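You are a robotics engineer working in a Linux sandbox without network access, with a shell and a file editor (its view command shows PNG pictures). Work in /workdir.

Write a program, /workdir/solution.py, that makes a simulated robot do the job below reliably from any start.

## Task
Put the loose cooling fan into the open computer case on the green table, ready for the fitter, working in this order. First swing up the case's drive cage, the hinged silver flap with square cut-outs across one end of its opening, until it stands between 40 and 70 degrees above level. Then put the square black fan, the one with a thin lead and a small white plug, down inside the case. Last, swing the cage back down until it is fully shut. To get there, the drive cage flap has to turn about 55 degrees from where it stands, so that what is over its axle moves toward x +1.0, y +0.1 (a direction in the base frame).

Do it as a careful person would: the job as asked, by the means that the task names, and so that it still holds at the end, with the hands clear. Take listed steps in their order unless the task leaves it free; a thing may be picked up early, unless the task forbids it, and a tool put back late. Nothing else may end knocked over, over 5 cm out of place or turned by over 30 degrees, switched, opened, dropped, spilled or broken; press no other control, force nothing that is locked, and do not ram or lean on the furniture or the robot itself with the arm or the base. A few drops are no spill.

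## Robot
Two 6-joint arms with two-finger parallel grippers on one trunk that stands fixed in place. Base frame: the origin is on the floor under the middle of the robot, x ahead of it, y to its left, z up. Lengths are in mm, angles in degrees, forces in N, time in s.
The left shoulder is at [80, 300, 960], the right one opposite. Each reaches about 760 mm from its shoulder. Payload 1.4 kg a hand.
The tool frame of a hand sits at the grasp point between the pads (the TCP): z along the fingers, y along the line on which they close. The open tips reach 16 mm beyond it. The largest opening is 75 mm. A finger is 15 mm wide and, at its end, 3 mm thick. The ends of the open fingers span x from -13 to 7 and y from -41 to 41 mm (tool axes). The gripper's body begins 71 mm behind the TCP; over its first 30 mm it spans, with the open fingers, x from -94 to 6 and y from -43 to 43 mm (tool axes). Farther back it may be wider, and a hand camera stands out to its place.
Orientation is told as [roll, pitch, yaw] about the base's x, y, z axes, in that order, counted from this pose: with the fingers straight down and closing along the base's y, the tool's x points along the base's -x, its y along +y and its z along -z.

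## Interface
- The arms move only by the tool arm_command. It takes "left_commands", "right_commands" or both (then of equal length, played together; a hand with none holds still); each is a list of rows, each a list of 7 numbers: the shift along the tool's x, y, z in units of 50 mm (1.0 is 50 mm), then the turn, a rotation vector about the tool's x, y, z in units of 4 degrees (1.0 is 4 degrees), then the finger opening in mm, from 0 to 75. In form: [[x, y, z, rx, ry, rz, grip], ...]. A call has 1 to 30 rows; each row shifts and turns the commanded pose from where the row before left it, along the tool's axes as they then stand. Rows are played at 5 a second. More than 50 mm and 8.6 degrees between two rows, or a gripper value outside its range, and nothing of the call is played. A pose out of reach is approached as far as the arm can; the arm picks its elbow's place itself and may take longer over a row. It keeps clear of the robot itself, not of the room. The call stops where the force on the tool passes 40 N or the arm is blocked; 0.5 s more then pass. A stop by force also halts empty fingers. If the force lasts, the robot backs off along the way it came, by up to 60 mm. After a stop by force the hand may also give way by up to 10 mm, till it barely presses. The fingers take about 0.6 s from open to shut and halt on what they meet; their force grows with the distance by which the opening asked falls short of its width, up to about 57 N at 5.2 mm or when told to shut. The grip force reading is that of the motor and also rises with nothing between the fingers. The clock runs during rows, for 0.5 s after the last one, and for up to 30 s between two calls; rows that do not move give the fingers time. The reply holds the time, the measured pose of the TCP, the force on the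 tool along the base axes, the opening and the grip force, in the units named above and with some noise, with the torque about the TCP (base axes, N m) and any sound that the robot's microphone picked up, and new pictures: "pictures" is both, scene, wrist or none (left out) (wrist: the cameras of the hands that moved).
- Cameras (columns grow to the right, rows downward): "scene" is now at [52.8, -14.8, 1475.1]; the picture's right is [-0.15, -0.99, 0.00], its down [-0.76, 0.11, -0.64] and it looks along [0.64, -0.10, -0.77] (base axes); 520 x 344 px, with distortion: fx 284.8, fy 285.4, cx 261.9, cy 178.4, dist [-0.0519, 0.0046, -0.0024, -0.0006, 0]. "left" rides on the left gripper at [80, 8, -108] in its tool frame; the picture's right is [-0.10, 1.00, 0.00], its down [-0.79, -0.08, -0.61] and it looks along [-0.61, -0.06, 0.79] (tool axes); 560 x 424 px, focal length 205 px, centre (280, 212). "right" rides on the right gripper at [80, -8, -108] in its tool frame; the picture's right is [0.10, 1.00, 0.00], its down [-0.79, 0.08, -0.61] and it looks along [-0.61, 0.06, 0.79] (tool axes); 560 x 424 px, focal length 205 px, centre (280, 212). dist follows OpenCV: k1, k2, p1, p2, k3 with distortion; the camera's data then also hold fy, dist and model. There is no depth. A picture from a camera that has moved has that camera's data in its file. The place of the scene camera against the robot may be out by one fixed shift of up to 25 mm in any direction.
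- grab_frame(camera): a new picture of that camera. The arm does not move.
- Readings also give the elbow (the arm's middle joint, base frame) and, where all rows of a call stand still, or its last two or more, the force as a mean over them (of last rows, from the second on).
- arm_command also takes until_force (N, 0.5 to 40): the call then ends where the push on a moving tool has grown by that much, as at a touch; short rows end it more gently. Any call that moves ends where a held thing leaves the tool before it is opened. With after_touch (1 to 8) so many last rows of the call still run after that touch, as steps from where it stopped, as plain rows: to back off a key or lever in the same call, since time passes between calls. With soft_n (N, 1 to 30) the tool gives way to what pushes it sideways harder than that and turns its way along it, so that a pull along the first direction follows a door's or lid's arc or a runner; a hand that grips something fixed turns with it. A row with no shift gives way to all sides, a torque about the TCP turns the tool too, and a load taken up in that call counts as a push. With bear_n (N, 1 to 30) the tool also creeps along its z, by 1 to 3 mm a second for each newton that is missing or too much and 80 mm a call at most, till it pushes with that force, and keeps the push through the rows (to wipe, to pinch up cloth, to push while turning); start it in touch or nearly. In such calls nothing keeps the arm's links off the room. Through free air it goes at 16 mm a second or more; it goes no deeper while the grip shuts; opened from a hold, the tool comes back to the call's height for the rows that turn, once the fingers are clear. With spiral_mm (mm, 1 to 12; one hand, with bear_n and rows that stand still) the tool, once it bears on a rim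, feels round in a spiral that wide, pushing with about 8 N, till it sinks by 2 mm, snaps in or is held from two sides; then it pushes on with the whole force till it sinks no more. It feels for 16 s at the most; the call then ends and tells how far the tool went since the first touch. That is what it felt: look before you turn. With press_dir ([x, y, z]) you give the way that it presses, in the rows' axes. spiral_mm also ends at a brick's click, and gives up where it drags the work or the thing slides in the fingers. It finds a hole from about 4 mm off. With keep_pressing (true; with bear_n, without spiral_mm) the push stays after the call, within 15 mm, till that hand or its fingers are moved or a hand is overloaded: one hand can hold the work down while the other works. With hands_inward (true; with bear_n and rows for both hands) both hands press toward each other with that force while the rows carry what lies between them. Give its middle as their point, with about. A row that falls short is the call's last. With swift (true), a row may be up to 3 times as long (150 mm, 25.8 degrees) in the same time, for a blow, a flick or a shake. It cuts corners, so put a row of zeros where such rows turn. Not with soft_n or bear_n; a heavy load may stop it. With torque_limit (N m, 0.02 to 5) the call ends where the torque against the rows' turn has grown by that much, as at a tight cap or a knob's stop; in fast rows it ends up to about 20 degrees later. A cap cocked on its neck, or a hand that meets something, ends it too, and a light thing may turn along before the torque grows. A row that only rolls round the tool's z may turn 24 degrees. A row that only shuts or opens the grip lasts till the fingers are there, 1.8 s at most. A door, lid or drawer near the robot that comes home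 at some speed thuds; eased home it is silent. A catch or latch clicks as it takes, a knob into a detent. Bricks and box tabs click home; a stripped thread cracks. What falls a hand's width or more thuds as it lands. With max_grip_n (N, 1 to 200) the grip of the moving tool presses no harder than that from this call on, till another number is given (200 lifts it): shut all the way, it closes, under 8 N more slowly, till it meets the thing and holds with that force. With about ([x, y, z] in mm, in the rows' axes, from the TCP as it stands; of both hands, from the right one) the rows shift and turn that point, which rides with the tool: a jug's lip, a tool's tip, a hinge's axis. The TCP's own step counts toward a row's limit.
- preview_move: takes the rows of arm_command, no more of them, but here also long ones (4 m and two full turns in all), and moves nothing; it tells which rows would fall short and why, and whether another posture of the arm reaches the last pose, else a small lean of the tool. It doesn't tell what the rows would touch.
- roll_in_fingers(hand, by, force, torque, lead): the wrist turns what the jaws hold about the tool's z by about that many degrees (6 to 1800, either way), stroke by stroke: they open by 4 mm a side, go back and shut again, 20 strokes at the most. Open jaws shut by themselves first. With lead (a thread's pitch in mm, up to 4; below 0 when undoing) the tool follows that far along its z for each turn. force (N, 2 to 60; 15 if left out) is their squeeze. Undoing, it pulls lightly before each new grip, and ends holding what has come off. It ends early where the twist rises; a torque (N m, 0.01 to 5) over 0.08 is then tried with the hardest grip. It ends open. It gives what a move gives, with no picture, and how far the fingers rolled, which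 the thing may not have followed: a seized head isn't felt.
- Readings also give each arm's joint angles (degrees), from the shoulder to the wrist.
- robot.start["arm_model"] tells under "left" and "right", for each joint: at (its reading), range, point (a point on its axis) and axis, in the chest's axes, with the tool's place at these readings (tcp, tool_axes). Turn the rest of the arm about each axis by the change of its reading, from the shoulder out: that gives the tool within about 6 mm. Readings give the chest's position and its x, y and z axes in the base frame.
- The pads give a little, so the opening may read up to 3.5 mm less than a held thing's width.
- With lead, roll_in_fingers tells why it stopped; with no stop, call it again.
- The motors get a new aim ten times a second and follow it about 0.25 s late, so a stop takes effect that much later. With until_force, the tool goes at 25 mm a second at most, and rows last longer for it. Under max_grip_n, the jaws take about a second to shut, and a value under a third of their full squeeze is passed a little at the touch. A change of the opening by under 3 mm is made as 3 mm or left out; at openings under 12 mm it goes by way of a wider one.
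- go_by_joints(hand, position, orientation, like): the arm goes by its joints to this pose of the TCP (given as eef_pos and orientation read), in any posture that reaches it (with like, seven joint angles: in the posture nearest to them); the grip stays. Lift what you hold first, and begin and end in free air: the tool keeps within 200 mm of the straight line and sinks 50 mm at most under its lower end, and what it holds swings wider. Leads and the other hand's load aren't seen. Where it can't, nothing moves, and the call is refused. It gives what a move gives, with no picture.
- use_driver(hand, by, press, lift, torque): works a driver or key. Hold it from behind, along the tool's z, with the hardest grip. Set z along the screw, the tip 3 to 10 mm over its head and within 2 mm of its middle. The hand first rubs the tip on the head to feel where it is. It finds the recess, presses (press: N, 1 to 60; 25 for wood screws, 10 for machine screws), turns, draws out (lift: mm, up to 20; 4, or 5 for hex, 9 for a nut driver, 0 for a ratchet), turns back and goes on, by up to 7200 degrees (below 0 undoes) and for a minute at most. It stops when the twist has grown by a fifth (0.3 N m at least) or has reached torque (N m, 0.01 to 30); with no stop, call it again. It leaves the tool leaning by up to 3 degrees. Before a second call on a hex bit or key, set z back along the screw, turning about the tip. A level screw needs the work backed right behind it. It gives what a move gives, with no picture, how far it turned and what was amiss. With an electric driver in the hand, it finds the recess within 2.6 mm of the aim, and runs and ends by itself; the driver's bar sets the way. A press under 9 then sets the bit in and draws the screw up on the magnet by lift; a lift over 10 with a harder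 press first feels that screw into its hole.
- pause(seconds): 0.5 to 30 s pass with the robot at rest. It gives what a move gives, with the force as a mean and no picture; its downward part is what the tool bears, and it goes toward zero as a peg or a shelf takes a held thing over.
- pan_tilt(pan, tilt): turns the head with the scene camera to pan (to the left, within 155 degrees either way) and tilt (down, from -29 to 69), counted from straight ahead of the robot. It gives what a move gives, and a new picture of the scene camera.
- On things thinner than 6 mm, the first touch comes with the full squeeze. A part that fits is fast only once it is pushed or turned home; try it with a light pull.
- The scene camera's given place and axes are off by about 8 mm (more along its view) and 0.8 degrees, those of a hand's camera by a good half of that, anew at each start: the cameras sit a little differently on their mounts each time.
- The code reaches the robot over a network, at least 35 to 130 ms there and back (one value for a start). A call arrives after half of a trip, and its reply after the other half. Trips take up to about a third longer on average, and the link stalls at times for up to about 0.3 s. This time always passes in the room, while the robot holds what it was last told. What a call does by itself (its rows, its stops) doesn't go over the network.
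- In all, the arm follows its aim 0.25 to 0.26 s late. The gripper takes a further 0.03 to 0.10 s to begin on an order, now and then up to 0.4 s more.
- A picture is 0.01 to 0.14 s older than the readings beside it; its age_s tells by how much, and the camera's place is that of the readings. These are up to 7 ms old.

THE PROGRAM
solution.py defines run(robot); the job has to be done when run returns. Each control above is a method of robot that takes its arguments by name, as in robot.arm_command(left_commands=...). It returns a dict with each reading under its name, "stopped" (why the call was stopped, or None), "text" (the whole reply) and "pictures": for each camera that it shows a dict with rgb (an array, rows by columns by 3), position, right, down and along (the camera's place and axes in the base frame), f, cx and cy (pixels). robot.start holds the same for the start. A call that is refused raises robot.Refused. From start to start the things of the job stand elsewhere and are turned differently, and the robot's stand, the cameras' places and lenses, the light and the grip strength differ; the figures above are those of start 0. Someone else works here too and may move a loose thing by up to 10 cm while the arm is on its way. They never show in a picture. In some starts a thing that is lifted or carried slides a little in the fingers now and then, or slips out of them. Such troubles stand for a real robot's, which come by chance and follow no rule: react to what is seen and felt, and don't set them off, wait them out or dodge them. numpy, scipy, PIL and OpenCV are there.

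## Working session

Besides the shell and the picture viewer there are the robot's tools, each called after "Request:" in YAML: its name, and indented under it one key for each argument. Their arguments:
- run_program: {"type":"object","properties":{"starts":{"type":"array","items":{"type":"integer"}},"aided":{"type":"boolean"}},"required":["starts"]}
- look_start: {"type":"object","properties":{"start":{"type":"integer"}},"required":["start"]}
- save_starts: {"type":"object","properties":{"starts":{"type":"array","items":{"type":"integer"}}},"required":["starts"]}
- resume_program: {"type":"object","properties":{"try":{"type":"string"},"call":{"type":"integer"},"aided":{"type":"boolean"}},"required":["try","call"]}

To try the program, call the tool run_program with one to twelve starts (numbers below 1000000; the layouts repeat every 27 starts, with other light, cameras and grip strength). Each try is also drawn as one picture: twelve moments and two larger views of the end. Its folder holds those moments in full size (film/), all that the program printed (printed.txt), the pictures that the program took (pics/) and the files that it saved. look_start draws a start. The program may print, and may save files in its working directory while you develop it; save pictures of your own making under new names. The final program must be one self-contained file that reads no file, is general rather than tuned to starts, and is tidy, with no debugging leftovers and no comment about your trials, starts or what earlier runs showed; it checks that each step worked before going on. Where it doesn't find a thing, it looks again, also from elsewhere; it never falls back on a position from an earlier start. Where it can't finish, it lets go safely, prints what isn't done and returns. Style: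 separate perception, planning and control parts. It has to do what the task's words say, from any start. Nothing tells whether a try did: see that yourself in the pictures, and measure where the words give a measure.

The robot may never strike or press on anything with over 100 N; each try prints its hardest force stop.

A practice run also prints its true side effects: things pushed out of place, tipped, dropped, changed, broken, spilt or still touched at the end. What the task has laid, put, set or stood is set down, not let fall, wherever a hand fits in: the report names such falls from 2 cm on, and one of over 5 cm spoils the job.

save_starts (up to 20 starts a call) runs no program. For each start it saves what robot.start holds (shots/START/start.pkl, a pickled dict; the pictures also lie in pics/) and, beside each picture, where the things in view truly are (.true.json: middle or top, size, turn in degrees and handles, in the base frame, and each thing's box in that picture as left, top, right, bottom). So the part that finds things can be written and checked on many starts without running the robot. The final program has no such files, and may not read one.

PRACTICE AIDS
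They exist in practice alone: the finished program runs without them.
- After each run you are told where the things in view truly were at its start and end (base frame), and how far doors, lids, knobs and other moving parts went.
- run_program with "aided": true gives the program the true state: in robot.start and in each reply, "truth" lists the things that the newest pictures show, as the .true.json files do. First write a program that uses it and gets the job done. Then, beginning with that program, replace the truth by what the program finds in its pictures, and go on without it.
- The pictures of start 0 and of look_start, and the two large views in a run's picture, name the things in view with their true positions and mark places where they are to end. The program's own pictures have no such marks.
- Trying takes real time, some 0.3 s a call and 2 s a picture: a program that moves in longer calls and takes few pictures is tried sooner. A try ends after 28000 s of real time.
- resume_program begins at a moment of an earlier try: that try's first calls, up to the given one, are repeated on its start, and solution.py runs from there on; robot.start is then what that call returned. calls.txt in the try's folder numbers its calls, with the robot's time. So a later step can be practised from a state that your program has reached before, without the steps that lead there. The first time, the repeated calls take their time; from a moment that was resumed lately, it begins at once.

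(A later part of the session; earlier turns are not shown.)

```bash
cd /workdir/runs; for s in 15 24; do echo == $s; grep -v "drive\|calib" 015_start$s/log.txt | cut -c1-190; done
```

```text
== 15
scene 1 0.82 [651.   65.8 768.9][-0.3 -0.  -0.1]
  case fit 2 0.76 174
     trim [-1.3 -2.7  0.8] [638.5  77.9 787.8][ 0.   0.  -0.1]
flap 0 0.67 true -0.0
  case fit 3 0.85 255
     trim [ 0.3 -2.5  1.8] [633.5  80.  781.8][ 0.  -0.  -0.1]
  case fit 4 0.79 187
     trim [ 0.8 -1.7  1.7] [635.   80.7 780.6][-0.  -0.  -0.1]
flap 57.5 0.8 true 57.5
scene 5 0.78 [650.4  65.7 770.4][-0.3 -0.1  0. ]
   spot [ 500 -226] 0.99
   spot [ 740 -578] 0.92
   spot [ 720 -750] 0.49
   spot [ 496 -214] 0.97
   spot [ 728 -554] 0.88
   spot [ 820 -410] 0.44
  fan fit 6 0.84 192 [ 490.4 -215.   777.6][ -1.8  -0.4 -59.4] true [490.0, -212.0, 792.0] y120.0 t0 plug [520.0, -304.0, 783.0]
grasp (0, 0, -5) 9
  fan fit 7 0.78 177 [ 488.9 -214.2  776.9][ -1.9  -0.1 -59.4] true [490.0, -212.0, 792.0] y120.0 t0 plug [520.0, -304.0, 783.0]
  fan fit 8 0.82 168 [ 488.4 -211.9  777.2][ -1.8   0.  -58.9] true [490.0, -212.0, 792.0] y120.0 t0 plug [520.0, -304.0, 783.0]
pinched 1.6
way up 6
way in 25
  case fit 9 0.83 198
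     trim [ 0.  -0.9 -0.2] [641.3  81.5 781. ][-0.  -0.  -0.1]
way in 350 24 fan [-69. -64. 347.] t67 true [-64. -63. 345.] t68 plug [-69. -16. 113.]
  case fit 10 0.94 207
     trim [-0.7 -1.4 -0.2] [639.   81.2 782.1][-0.  -0.  -0.1]
way in 290.3053605585209 24 fan [-61. -62. 289.] t64 true [-60. -60. 287.] t65 plug [-62.  -6.  81.]
  case fit 11 0.89 225
     trim [-0.7 -1.4 -0.3] [639.1  81.5 782.9][ 0.  -0.  -0.1]
way in 230.752076996392 23 fan [-73. -63. 232.] t54 true [-72. -62. 231.] t55 plug [-59.  -1.  78.]
  case fit 12 0.86 178
     trim [-0.6 -1.3  0.1] [638.2  83.4 783.3][-0.  -0.  -0.1]
way in 170.7196758887299 22 fan [-62. -65. 171.] t44 true [-61. -63. 170.] t45 plug [-59.  -1.  77.]
  down 13 True err [  1.5   2.1 -13. ][-0.4  1.  -0.4] w 1.6 fan [-91. -92. 158.] t38 true [-91. -89. 157.] t39 fit 0.85 227 [-1. -0. -0.]
  down 14 True err [ 0.2 -0.1 -0.7][-0.2  0.2 -0.1] w 1.6 fan [-92. -94. 170.] t38 true [-92. -91. 169.] t40 fit 0.87 227 [-1. -0. -0.]
  down 15 True err [-1.  -1.3  1. ][ 0.1 -0.1 -0.1] w 1.6 fan [-93. -95. 152.] t39 true [-93. -93. 151.] t40 fit 0.83 228 [-1. -0. -0.]
  down 16 True err [-0.7  0.5 11.8][ 0.7 -1.1  0.2] w 1.6 fan [-92. -92. 142.] t35 true [-91. -91. 142.] t36 fit 0.84 216 [-1. -1. -0.]
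  down 17 True err [3.2 1.7 5.6][ 0.8 -0.8 -0. ] w 1.6 fan [-103. -106.  116.] t30 true [-103. -105.  116.] t31 fit 0.81 181 [-0. -1.  0.]
  down 18 True err [-2.3 -0.6 -3.8][-0.3  0.6 -0. ] w 1.6 fan [ -95. -124.   88.] t24 true [ -94. -123.   87.] t25 fit 0.76 133 [-0. -1. -1.]
  down 19 True err [ -1.   -1.1 -14.4][-0.8  1.5 -0. ] w 1.6 fan [ -79. -125.   57.] t27 true [ -78. -124.   57.] t29 fit 0.67 85 [ 1. -1. -4.]
  down 20 True err [ 2.5  0.6 13.6][ 0.7 -1.4 -0. ] w 1.6 fan [ -74. -122.   64.] t26 true [ -73. -122.   64.] t28 fit 0.69 88 [ 1. -3. -3.]
  down 21 True err [2.7 1.2 8.9][ 0.8 -1.6 -0.1] w 1.6 fan [ -73. -122.   60.] t26 true [ -72. -121.   60.] t27 fit 0.78 84 [ 1.  1. -2.]
out 22 true [565.0, -31.0, 825.0] y-90.0 t28
out 23 true [565.0, -31.0, 825.0] y-90.0 t28
out 24 true [565.0, -31.0, 825.0] y-90.0 t28
out 25 true [565.0, -31.0, 825.0] y-90.0 t28 plug [551.0, 54.0, 858.0]
out 26 true [565.0, -31.0, 825.0] y-90.0 t28 plug [551.0, 54.0, 858.0]
out 27 true [565.0, -31.0, 825.0] y-90.0 t28 plug [551.0, 54.0, 858.0]
  case fit 29 0.79 189
     trim [ 0.6 -1.8  1.7] [635.6  81.3 780.4][-0.  -0.  -0.1]
flap 56.5 0.82 true 56.6
  TEXT 250.5 heard: thud
  case fit 30 0.81 186
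     trim [ 0.6 -1.7  1.7] [635.2  80.8 780.6][-0.   0.  -0.1]
flap 0.0 0.9 true -0.0
== 24
scene 1 0.82 [665.7 163.9 812.1][-0.  -1.1 -1.9]
  case fit 2 0.77 212
     trim [0.2 1.8 0.3] [684.5 171.1 776.7][ 0.  -0.  -1.9]
flap 0.0 0.89 true -0.0
  case fit 3 0.83 228
     trim [0.7 1.4 0.5] [684.  171.5 781.2][ 0.  -0.  -1.9]
  case fit 4 0.84 184
     trim [0.3 2.  0.6] [684.1 171.  778.3][-0.  -0.  -1.9]
flap 56.0 0.87 true 56.0
scene 5 0.79 [666.9 163.5 813. ][-0.  -1.4 -2.1]
   spot [ 604 -130] 1.0
   spot [ 820 -518] 0.92
   spot [724 510] 0.72
   spot [ 644 -114] 0.97
   spot [ 948 -478] 0.77
   spot [ 948 -358] 0.66
  fan fit 6 0.56 192 [ 637.6 -116.8  786.9][  2.5  -0.4 -84.6] true [630.0, -125.0, 792.0] y68.0 t0 plug [620.0, -254.0, 782.0]
  fan fit 6 0.35 180 [ 950.7 -471.4  772.3][-0.4  2.9 -7.7] true [630.0, -125.0, 792.0] y68.0 t0 plug [620.0, -254.0, 782.0]
  fan fit 6 0.38 192 [ 935.5 -371.   788.1][ 1.5 -4.7  0.2] true [630.0, -125.0, 792.0] y68.0 t0 plug [620.0, -254.0, 782.0]
  fan fit 6 0.79 192 [ 636.4 -117.5  788. ][  1.4  -1.7 -22.8] true [630.0, -125.0, 792.0] y68.0 t0 plug [620.0, -254.0, 782.0]
grasp (0, 0, -35) 36
  fan fit 7 0.8 192 [ 636.3 -116.5  790. ][  2.4  -3.  -23.2] true [630.0, -125.0, 792.0] y68.0 t0 plug [620.0, -254.0, 782.0]
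  fan fit 8 0.75 184 [ 635.4 -116.9  790.1][  2.5  -3.  -23.3] true [630.0, -125.0, 792.0] y68.0 t0 plug [620.0, -254.0, 782.0]
pinched 1.4
way up 2
way in 46
  case fit 9 0.88 142
     trim [-2.8  0.2 -3.2] [670.8 175.2 793.3][ 0.  -0.  -1.9]
way in 350 45 fan [-36. -70. 331.] t76 true [-32. -73. 329.] t78 plug [ 17. -38. 179.]
  case fit 10 0.88 138
     trim [-3.2  0.3 -3.3] [669.  175.3 795.2][-0.  -0.  -1.9]
way in 289.0530194335676 43 fan [-54. -62. 288.] t71 true [-53. -66. 286.] t73 plug [ -1. -29. 137.]
  case fit 11 0.9 224
     trim [-3.1  0.5 -3.5] [670.5 175.8 795.6][-0.  -0.  -1.9]
way in 228.06669973465526 44 fan [-64. -64. 228.] t63 true [-62. -69. 227.] t64 plug [ -7. -30.  69.]
  case fit 12 0.87 160
     trim [-3.3  0.4 -3.7] [673.2 175.7 792.8][-0.  -0.  -1.9]
way in 166.99933416391286 42 fan [-72. -77. 189.] t54 true [-71. -81. 188.] t56 plug [-11. -34.  26.]
  down 13 True err [-0.5  0.6 -0.9][0.2 0.6 0.1] w 1.4 fan [-68. -92. 166.] t51 true [-68. -98. 166.] t53 fit 0.88 158 [-1. -1.  0.]
  down 14 True err [ 0.1 -0.2 -0.5][-0.2  0.3 -0.1] w 1.4 fan [-67. -93. 167.] t51 true [-67. -99. 167.] t53 fit 0.87 162 [-1. -2.  0.]
  down 15 True err [  0.4   0.  -17.3][-1.3  1.4 -0.1] w 1.4 fan [-68. -94. 130.] t50 true [ -68. -101.  129.] t53 fit 0.78 157 [-3. -2. -3.]
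  down 16 True err [-1.  -1.6 14.6][ 0.9 -1.6 -0.2] w 1.1 fan [-52. -93. 141.] t53 true [-51. -99. 140.] t55 fit 0.78 160 [-1. -1. -1.]
  down 17 True err [2.  0.5 3.7][ 0.2 -0.5 -0.3] w 1.1 fan [ -49. -107.  110.] t49 true [ -50. -113.  111.] t51 fit 0.81 169 [-3. -2. -1.]
  down 18 True err [-1.4 -0.1 -4.9][-0.3  0.6  0.1] w 1.4 fan [ -38. -122.   82.] t48 true [ -38. -128.   82.] t50 fit 0.57 173 [11. -9.  3.]
  down 19 True err [ 5.9 -0.4 12. ][ 1.  -1.6  0.4] w 1.4 fan [ -44. -122.   78.] t47 true [ -43. -131.   80.] t48 fit 0.64 158 [ 12. -11.   4.]
  down 20 True err [ 7.1  0.3 10.6][ 1.2 -2.   0.4] w 1.4 fan [ -42. -121.   77.] t47 true [ -43. -130.   79.] t47 fit 0.47 145 [-24.   5.  -1.]
out 21 true [653.0, 49.0, 829.0] y162.0 t12
out 22 true [653.0, 49.0, 829.0] y162.0 t12
out 23 true [653.0, 49.0, 829.0] y162.0 t12 plug [669.0, 137.0, 804.0]
out 24 true [653.0, 49.0, 829.0] y162.0 t12 plug [669.0, 137.0, 804.0]
out 25 true [653.0, 49.0, 829.0] y162.0 t12 plug [669.0, 137.0, 804.0]
  case fit 27 0.79 203
     trim [0.3 1.9 0.4] [684.3 171.2 777.2][-0.  -0.  -1.9]
flap 55.5 0.9 true 55.5
  TEXT 240.4 heard: thud
  case fit 28 0.85 184
     trim [0.4 1.9 0.5] [683.8 170.9 778.3][-0.   0.  -1.9]
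flap 0.0 0.88 true -0.0
```

```bash
cd /workdir; ls; ls dev; cat dev/b.sh; wc -l dev/p*.py dev/dbg.py; ls runs | tail -20
```

```text
dev
pics
runs
shots
solution.py
start0
a.png
avg.py
b.png
b.sh
ba.pkl
ba.py
base.py
casefit.py
dbg.py
dv.py
e1.py
e2.py
e3.py
e4.py
e5.py
e6.py
e7.py
e8.py
e9.py
fanfit.py
fing.py
fingba.py
geo.py
hand.py
kin.py
lib.py
log.txt
m0.png
m1.png
m2.png
mk.sh
mock.py
mockpatch.py
mont.py
p0.py
p1.py
p2.py
p3.py
p4.py
p5.py
p6.py
p7.py
pnp1.py
poses.pkl
ref.pkl
show.py
sweep.py
t1.py
t10.py
t11.py
t12.py
t2.py
t3.py
t4.py
t5.py
t6.py
t7.py
t8.py
t9.py
tab.py
zoom.py
#!/bin/bash
cd /workdir/dev; ./mk.sh p0.py p1.py p2.py p3.py p4.py p5.py p6.py dbg.py p7.py
  103 dev/p0.py
  107 dev/p1.py
  211 dev/p2.py
   79 dev/p3.py
  108 dev/p4.py
  192 dev/p5.py
  108 dev/p6.py
  258 dev/p7.py
   16 dev/pnp1.py
   42 dev/dbg.py
 1224 total
011_start11
011_start12
011_start16
011_start18
011_start20
011_start23
011_start3
011_start4
011_start5
011_start6
012_start15
012_start6
012_start8
013_start15
013_start6
013_start8
014_start17
014_start20
015_start15
015_start24
```

```bash
cd /workdir/dev; cat p0.py p1.py p2.py
```

```text
"""Put the loose fan into the open computer case: lift the drive cage, set the fan down, shut the cage.

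Lengths are in mm and angles in degrees. Poses are 4 x 4 matrices, in the base frame unless named otherwise.
"""
import itertools
from dataclasses import dataclass

import cv2
import numpy as np
from scipy import ndimage
from scipy.spatial.transform import Rotation


# ----------------------------------------------------------------------------------------------
# Geometry
# ----------------------------------------------------------------------------------------------

def frame(position=(0, 0, 0), turn=(0, 0, 0)):
    """A pose from a position and a rotation vector."""
    pose = np.eye(4)
    pose[:3, :3] = cv2.Rodrigues(np.radians(np.array(turn, float)))[0]
    pose[:3, 3] = position
    return pose


def frames(positions, turns):
    """Many poses from rows of positions and of rotation vectors."""
    positions, turns = np.broadcast_arrays(np.asarray(positions, float), np.asarray(turns, float))
    poses = np.tile(np.eye(4), (len(positions), 1, 1))
    poses[:, :3, :3] = Rotation.from_rotvec(np.radians(turns)).as_matrix()
    poses[:, :3, 3] = positions
    return poses


def lattice(*axes):
    """All combinations of the values, one to a row."""
    return np.array(list(itertools.product(*axes)), float)


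def turn_x(angle):
    return frame(turn=(angle, 0, 0))


def turn_y(angle):
    return frame(turn=(0, angle, 0))


def turn_z(angle):
    return frame(turn=(0, 0, angle))


def inverse(pose):
    back = np.eye(4)
    back[:3, :3] = pose[:3, :3].T
    back[:3, 3] = -pose[:3, :3].T @ pose[:3, 3]
    return back


def carry(pose, points):
    """Points of the pose's own frame, told in its parent frame."""
    return np.asarray(points, float) @ pose[:3, :3].T + pose[:3, 3]


def shifted(pose, shift):
    return frame(shift) @ pose


def rotation_vector(pose):
    return np.degrees(Rotation.from_matrix(pose[:3, :3]).as_rotvec())


def gap(first, second):
    """Distance and angle between two poses."""
    step = inverse(first) @ second
    return np.linalg.norm(step[:3, 3]), np.linalg.norm(rotation_vector(step))


def blend(first, second, share):
    step = inverse(first) @ second
    return first @ frame(step[:3, 3] * share, rotation_vector(step) * share)


def yaw_of(pose):
    return np.degrees(np.arctan2(pose[1, 0] - pose[0, 1], pose[0, 0] + pose[1, 1]))


def upright(pose):
    """The pose with its lean taken out."""
    return frame(pose[:3, 3], (0, 0, yaw_of(pose)))


def unit(vectors):
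    vectors = np.asarray(vectors, float)
    return vectors / np.maximum(np.linalg.norm(vectors, axis=-1, keepdims=True), 1e-9)


def box_corners(box):
    """The corners of a box given as (x0, x1, y0, y1, z0, z1)."""
    return lattice(box[0:2], box[2:4], box[4:6])


FINGERS_DOWN = turn_y(180)


# ----------------------------------------------------------------------------------------------
# Shapes of the things and of the hand
# ----------------------------------------------------------------------------------------------

def circle(x, y, z, radius, sides):
    angles = np.linspace(0, 2 * np.pi, sides + 1)
    return [(x + radius * np.cos(a), y + radius * np.sin(a), z) for a in angles]


def rectangle(x0, x1, y0, y1, z):
    return [(x0, y0, z), (x1, y0, z), (x1, y1, z), (x0, y1, z), (x0, y0, z)]


TABLE_HEIGHT = 780

# The case's frame lies on the table under its middle, with x toward the flap's hinge.
RIM_HEIGHT = 160
CASE_BOX = (-190, 195, -188, 185, 0, RIM_HEIGHT)
HINGE = frame((151, 0, 157))
CASE_LINES = [
    ([(-172, -163, 158), (-172, 77, 158)], 1),
    ([(-185.8, 170, 158), (-185.8, -178, 158)], 1),
    ([(20, -166.5, 158), (-166, -166.5, 158)], 1),
    ([(-180, -188, 158.6), (180, -188, 158.6)], 0),
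    ([(-180, 185, 158.6), (180, 185, 158.6)], 0),
    ([(-38, 150.3, 157.3), (40, 150.3, 157.3)], 1),
    ([(-160, 78.5, 149.2), (-39.3, 78.5, 149.2), (-39.3, 148, 149.2)], 1),
    ([(41.4, 148, 154.7), (41.4, 108, 154.7)], 1),
    (circle(-71, -20.7, 71, 16.6, 24), 1),
    (circle(-71, -20.7, 71, 8.4, 12), 1),
    (circle(-71, -20.7, 72, 38.4, 32), -1),
]
FLAP_LINES = [
    ([(24.3, 90, 153.4), (24.3, -160, 153.4)], 1),
    (rectangle(110.1, 145.5, 33.5, 69, 154.8), -1),
    (rectangle(106.8, 145.5, -33.9, 4, 154.8), -1),
    (rectangle(67.7, 145.5, -101.3, -65.1, 154.8), -1),
    (rectangle(67.7, 145.5, -160.9, -131, 154.8), -1),
]
RAISED_FLAP_LINES = [
    ([(22.6, 90, 158.7), (22.6, -160, 158.7)], -1),
    ([(22, -35, 147.7), (22, -160, 147.7)], 1),
    ([(26, -21, 128), (120, -21, 128)], 0),
]
CASE_WALLS = [
    (-192, -176, -188, 185, 0, RIM_HEIGHT), (151, 195, -188, 185, 0, RIM_HEIGHT),
    (-186, 195, -188, -180, 0, RIM_HEIGHT), (-186, 195, 150, 185, 0, RIM_HEIGHT),
    (-186, 195, -188, -166, 150, RIM_HEIGHT), (-192, -171, -188, 185, 150, RIM_HEIGHT),
]
CASE_PARTS = [
    (-176, -39, 78, 150, 0, 150),  # power supply
    (41, 151, 103, 150, 0, 156),  # optical drive bay
    (-113, -29, -62, 21, 0, 75),  # processor cooler
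    (-176, -135, -70, 78, 0, 50),  # sockets
    (-3, 22, -90, 48, 0, 35),  # memory
]
BOARD_HEIGHT = 22
FLAP_BOXES = [(22, 151, -163, 95, 147, 158), (22, 151, -32, 90, 124, 158)]

# The fan's frame lies under the middle of its lower face.
FAN_BOX = (-40, 40, -40, 40, 0, 25)
FAN_MIDDLE = np.array([0, 0, 12.5])
FAN_LINES = [(carry(turn_z(angle), [(40, -36, 25), (40, 36, 25)]), 0) for angle in range(0, 360, 90)] + [
    (circle(0, 0, 25, 38, 32), -1),
    (circle(0, 0, 22, 15.3, 16), 0),
]
FAN_BALLS = np.array([(x, y, z, 6) for x in (-35, 0, 35) for y in (-35, 0, 35) for z in (6, 19)], float)
FAN_WALL, ROTOR_TOP = 39, 23
FAN_OPENING = 20
LEAD_HANG = 190

FINGERTIP = np.array([(6, 0, 16), (-7, 0, 16)], float)


def flap_pose(angle):
    """Where the flap's shape lies in the case's frame when it is lifted by the angle."""
    return HINGE @ turn_y(angle) @ inverse(HINGE)
def finger_lines(opening):
    """The fingers' outline as a hand's camera sees it, in the tool frame."""
    edges = [[(6, 3, 13), (6, 6.7, -9)], [(6, 7.9, -14), (6, 21.3, -46)],
             [(-8, -0.3, 12), (-42, 1.7, -25)], [(5, 0.8, 15.8), (5, 2.4, 15.8)]]
    return [([(x, side * (opening / 2 + y), z) for x, y, z in edge], 0) for side in (1, -1) for edge in edges]


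def hand_hulls(opening):
    """Convex parts of the hand that cover its camera's picture, in the tool frame."""
    finger = [(6, 0, 16), (6, 3, 16), (-8, 0, 16), (6, 25, -60), (6, 0, -60), (-70, 0, -60), (-70, 25, -60)]
    fingers = [[(x, side * (opening / 2 + y), z) for x, y, z in finger] for side in (1, -1)]
    return fingers + [box_corners((-90, 7, -45 - opening / 4, 45 + opening / 4, -140, -56))]


def hand_balls(opening):
    """Balls (x, y, z, radius) that fill the hand with its camera, in the tool frame."""
    finger = [(3, 1.5, 13, 3), (-4, 1.5, 13, 3), (1, 3, 0, 5), (-13, 3, -2, 5), (-1, 5, -18, 7), (-28, 5, -20, 7),
              (-4, 10, -40, 11), (-30, 10, -42, 11), (-56, 10, -43, 11),
              (-6, 12, -60, 13), (-42, 12, -60, 13), (-84, 12, -59, 14)]
    fingers = [(x, side * (opening / 2 + y), z, radius) for side in (1, -1) for x, y, z, radius in finger]
    rails = [(x, y, -76, 14) for x in (-7, -46, -85) for y in (-34, 0, 34)]
    body = [(-44, 0, z, 34) for z in (-105, -135, -166)]
    camera = [(15, 0, -122, 14), (45, 0, -122, 14), (84, 0, -120, 25)]
    return np.array(fingers + rails + body + camera)


# ----------------------------------------------------------------------------------------------
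# Perception
# ----------------------------------------------------------------------------------------------

class Wire:
    """Points on a thing's edges, each with the edge's direction and the side that is brighter."""

    def __init__(self, points, tangents, signs):
        self.points, self.tangents, self.signs = points, tangents, signs

    @classmethod
    def from_lines(cls, lines, spacing):
        """Each line is (corners, sign); sign 1: brighter to the left of its run, -1: right, 0: either."""
        points, tangents, signs = [], [], []
        for corners, sign in lines:
            corners = np.array(corners, float)
            for start, end in zip(corners, corners[1:]):
                count = max(1, round(np.linalg.norm(end - start) / spacing))
                points += [start + (end - start) * (i + 0.5) / count for i in range(count)]
                tangents += [unit(end - start)] * count
                signs += [sign] * count
        return cls(np.array(points), np.array(tangents), np.array(signs, float))

    def moved(self, pose):
        return Wire(carry(pose, self.points), self.tangents @ pose[:3, :3].T, self.signs)

    def part(self, chosen):
        return Wire(self.points[chosen], self.tangents[chosen], self.signs[chosen])

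    def __add__(self, other):
        return Wire(np.vstack([self.points, other.points]), np.vstack([self.tangents, other.tangents]),
                    np.concatenate([self.signs, other.signs]))


class View:
    """One picture with its camera and the pixels that nothing known covers."""

    def __init__(self, picture, pose=None):
        self.rgb = np.ascontiguousarray(picture["rgb"])
        self.pose = self.stated_pose(picture) if pose is None else pose
        self.focal = np.array([picture["f"], picture.get("fy", picture["f"])])
        self.centre = np.array([picture["cx"], picture["cy"]]) - 0.5
        self.lens = np.array(picture.get("dist", np.zeros(5)), float)
        grey = self.rgb.astype(np.float32).mean(axis=2)
        self.tone = cv2.GaussianBlur(np.log(grey + 0.25 * grey.mean()), (0, 0), 0.7)
        self.free = np.zeros(grey.shape, np.uint8)
        self.free[3:-3, 3:-3] = 1

    @staticmethod
    def stated_pose(picture):
        pose = frame(picture["position"])
        axes = np.array([picture["right"], picture["down"], picture["along"]]).T
        pose[:3, :3] = Rotation.from_matrix(axes).as_matrix()
        return pose

    def pixels(self, local):
        """Where points given in the camera's frame show."""
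        depth = np.maximum(local[..., 2], 1.0)
        a, b = local[..., 0] / depth, local[..., 1] / depth
        k1, k2, p1, p2, k3 = self.lens
        r2 = np.minimum(a * a + b * b, 2.5)
        radial = 1 + r2 * (k1 + r2 * (k2 + r2 * k3))
        column = a * radial + 2 * p1 * a * b + p2 * (r2 + 2 * a * a)
        row = b * radial + 2 * p2 * a * b + p1 * (r2 + 2 * b * b)
        return np.clip(np.stack([column, row], -1) * self.focal + self.centre, -9000, 9000)

    def project(self, points):
        return self.pixels(carry(inverse(self.pose), points))

    def cover(self, points, margin=3):
        """Marks the convex outline of these points as covered."""
        hull = cv2.convexHull(np.round(self.project(points)).astype(np.int32))
        cv2.fillConvexPoly(self.free, hull, 0)
        cv2.polylines(self.free, [hull], True, 0, 2 * margin + 1)

    @staticmethod
    def sample(image, pixels, method=cv2.INTER_LINEAR):
        grid = pixels.reshape(len(pixels), -1, 2).astype(np.float32)
        return cv2.remap(image, grid, None, method).reshape(pixels.shape[:-1] + image.shape[2:])

    def shows(self, pixels):
        return self.sample(self.free, pixels, cv2.INTER_NEAREST) > 0

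    def outline(self, wire, poses):
        """Pixels of the wire's points at one or many poses, and normals toward the left of each run."""
        local = inverse(self.pose) @ poses
        axes = np.swapaxes(local[..., :3, :3], -1, -2)
        points = wire.points @ axes + local[..., None, :3, 3]
        pixels = self.pixels(points)
        along = unit(self.pixels(points + wire.tangents @ axes) - pixels)
        return pixels, np.stack([along[..., 1], -along[..., 0]], -1)


@dataclass
class Fit:
    pose: np.ndarray
    hits: float
    shown: int

    @property
    def share(self):
        return self.hits / max(self.shown, 1)

    @property
    def merit(self):
        return self.hits - 0.4 * self.shown


def contrast_scores(view, wire, poses, blur):
    """For each pose, how well the picture steps in brightness across the wire's edges."""
    tone = cv2.GaussianBlur(view.tone, (0, 0), blur)
    scores = []
    for batch in np.array_split(poses, len(poses) // 1000 + 1):
        pixels, normals = view.outline(wire, batch)
        left, right = pixels + 1.2 * blur * normals, pixels - 1.2 * blur * normals
        step = np.tanh((view.sample(tone, left) - view.sample(tone, right)) / 0.4)
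        step = np.where(wire.signs == 0, 0.5 * np.abs(step), wire.signs * step)
        scores.append((step * (view.shows(left) & view.shows(right))).sum(axis=1))
    return np.concatenate(scores)


def find_edges(view, wire, pose, reach):
    """Seeks the picture's edge across each wire point: normals, offsets, strengths and what shows."""
    pixels, normals = view.outline(wire, pose)
    offsets = np.arange(-reach - 1, reach + 1.1, 0.5)
    line = pixels[:, None] + offsets[:, None] * normals[:, None]
    along = normals[:, None, ::-1] * (1, -1)
    profile = sum(view.sample(view.tone, line + side * along) for side in (-1, 0, 1)) / 3
    slope = profile[:, 2:] - profile[:, :-2]
    slope = np.where(wire.signs[:, None] == 0, np.abs(slope), wire.signs[:, None] * slope)
    before, middle, after = slope[:, :-2], slope[:, 1:-1], slope[:, 2:]
    offsets = offsets[2:-2]
    peak = (middle >= before) & (middle > after) & (middle > 0.02) & view.shows(line[:, 2:-2])
    merit = peak * np.tanh(middle / 0.2) * np.exp(-(offsets / reach) ** 2)
    best = np.arange(len(pixels)), merit.argmax(axis=1)
    bend = np.minimum(before[best] - 2 * middle[best] + after[best], -1e-6)
    found = offsets[best[1]] + np.clip(0.25 * (before[best] - after[best]) / bend, -0.25, 0.25)
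    shown = view.shows(pixels)
    return normals, found, shown * peak[best] * np.tanh(middle[best] / 0.08), shown


def refine(view, wire, pose, prior, reaches=(8, 6, 4, 3, 2, 2)):
    """Draws the wire onto the picture's edges, held loosely to the prior."""
    for reach in reaches:
        normals, found, strength, _ = find_edges(view, wire, pose, reach)
        state = prior.state_of(pose)
        pixels = view.project(carry(pose, wire.points))
        nudged = [view.project(carry(prior.pose_at(state + step), wire.points)) for step in np.eye(6) * 0.01]
        rates = np.stack([((moved - pixels) * normals).sum(axis=1) for moved in nudged], axis=1) / 0.01
        change = np.zeros(6)
        for _ in range(4):
            weight = 0.5 * strength / (1 + ((found - rates @ change) / (0.4 * reach)) ** 2) ** 2
            weighted = rates.T * weight / (0.4 * reach) ** 2
            change = np.linalg.solve(weighted @ rates + np.eye(6), weighted @ found - state)
        pose = prior.pose_at(state + change)
    return judge(view, wire, pose)


def judge(view, wire, pose):
    _, found, strength, shown = find_edges(view, wire, pose, 2)
    return Fit(pose, float((strength * np.exp(-(found / 1.2) ** 2)).sum()), int(shown.sum()))


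class Prior:
    """Where a thing is expected, and by how much it may be shifted and turned about a pivot frame."""

    def __init__(self, pose, pivot, shift, turn):
        self.pivot, self.rest = pivot, inverse(pivot) @ pose
        self.spread = np.concatenate([np.broadcast_to(shift, 3), np.broadcast_to(turn, 3)]).astype(float)

    def pose_at(self, state):
        step = state * self.spread
        return self.pivot @ frame(step[:3], step[3:]) @ self.rest

    def poses_at(self, states):
        steps = states * self.spread
        return self.pivot @ frames(steps[:, :3], steps[:, 3:]) @ self.rest

    def state_of(self, pose):
        step = inverse(self.pivot) @ pose @ inverse(self.rest)
        return np.concatenate([step[:3, 3], rotation_vector(step)]) / self.spread


def distinct(outlines, scores, apart, count):
    """The best-scoring outlines that lie at least so many pixels from each better one."""
    left, chosen = np.argsort(-scores), []
    while len(left) and len(chosen) < count:
        chosen.append(left[0])
        left = left[np.abs(outlines[left] - outlines[left[0]]).mean(axis=1) > apart]
    return chosen


def search(view, wire, prior, blurs=(6, 4, 2.5), count=4000, kept=16):
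    """The best fit within the prior: many poses are scored, the good ones varied, the best refined."""
    chance = np.random.default_rng(0)
    sparse = wire.part(slice(None, None, max(1, len(wire.points) // 150)))
    pixels, normals = view.outline(sparse, prior.pose_at(np.zeros(6)))
    marks = view.shows(pixels)
    if marks.sum() < 10:
        return Fit(prior.pose_at(np.zeros(6)), 0, 0)
    states, spread = np.zeros((1, 6)), 1.0
    for blur in blurs:
        varied = np.repeat(states, count // len(states), axis=0)
        states = np.vstack([states, varied + spread * chance.normal(size=varied.shape)])
        poses = prior.poses_at(states)
        scores = contrast_scores(view, sparse, poses, blur) - 0.15 * (states ** 2).sum(axis=1)
        offsets = (view.outline(sparse.part(marks), poses)[0] * normals[marks]).sum(axis=2)
        states = states[distinct(offsets, scores, 0.5 * blur, 3 * kept)]
        spread *= 0.4
    fits = [refine(view, wire, prior.pose_at(state), prior) for state in states[:kept]]
    best = max(fits, key=lambda fit: fit.merit)
    return refine(view, wire, best.pose, prior, (3, 2, 2))
```

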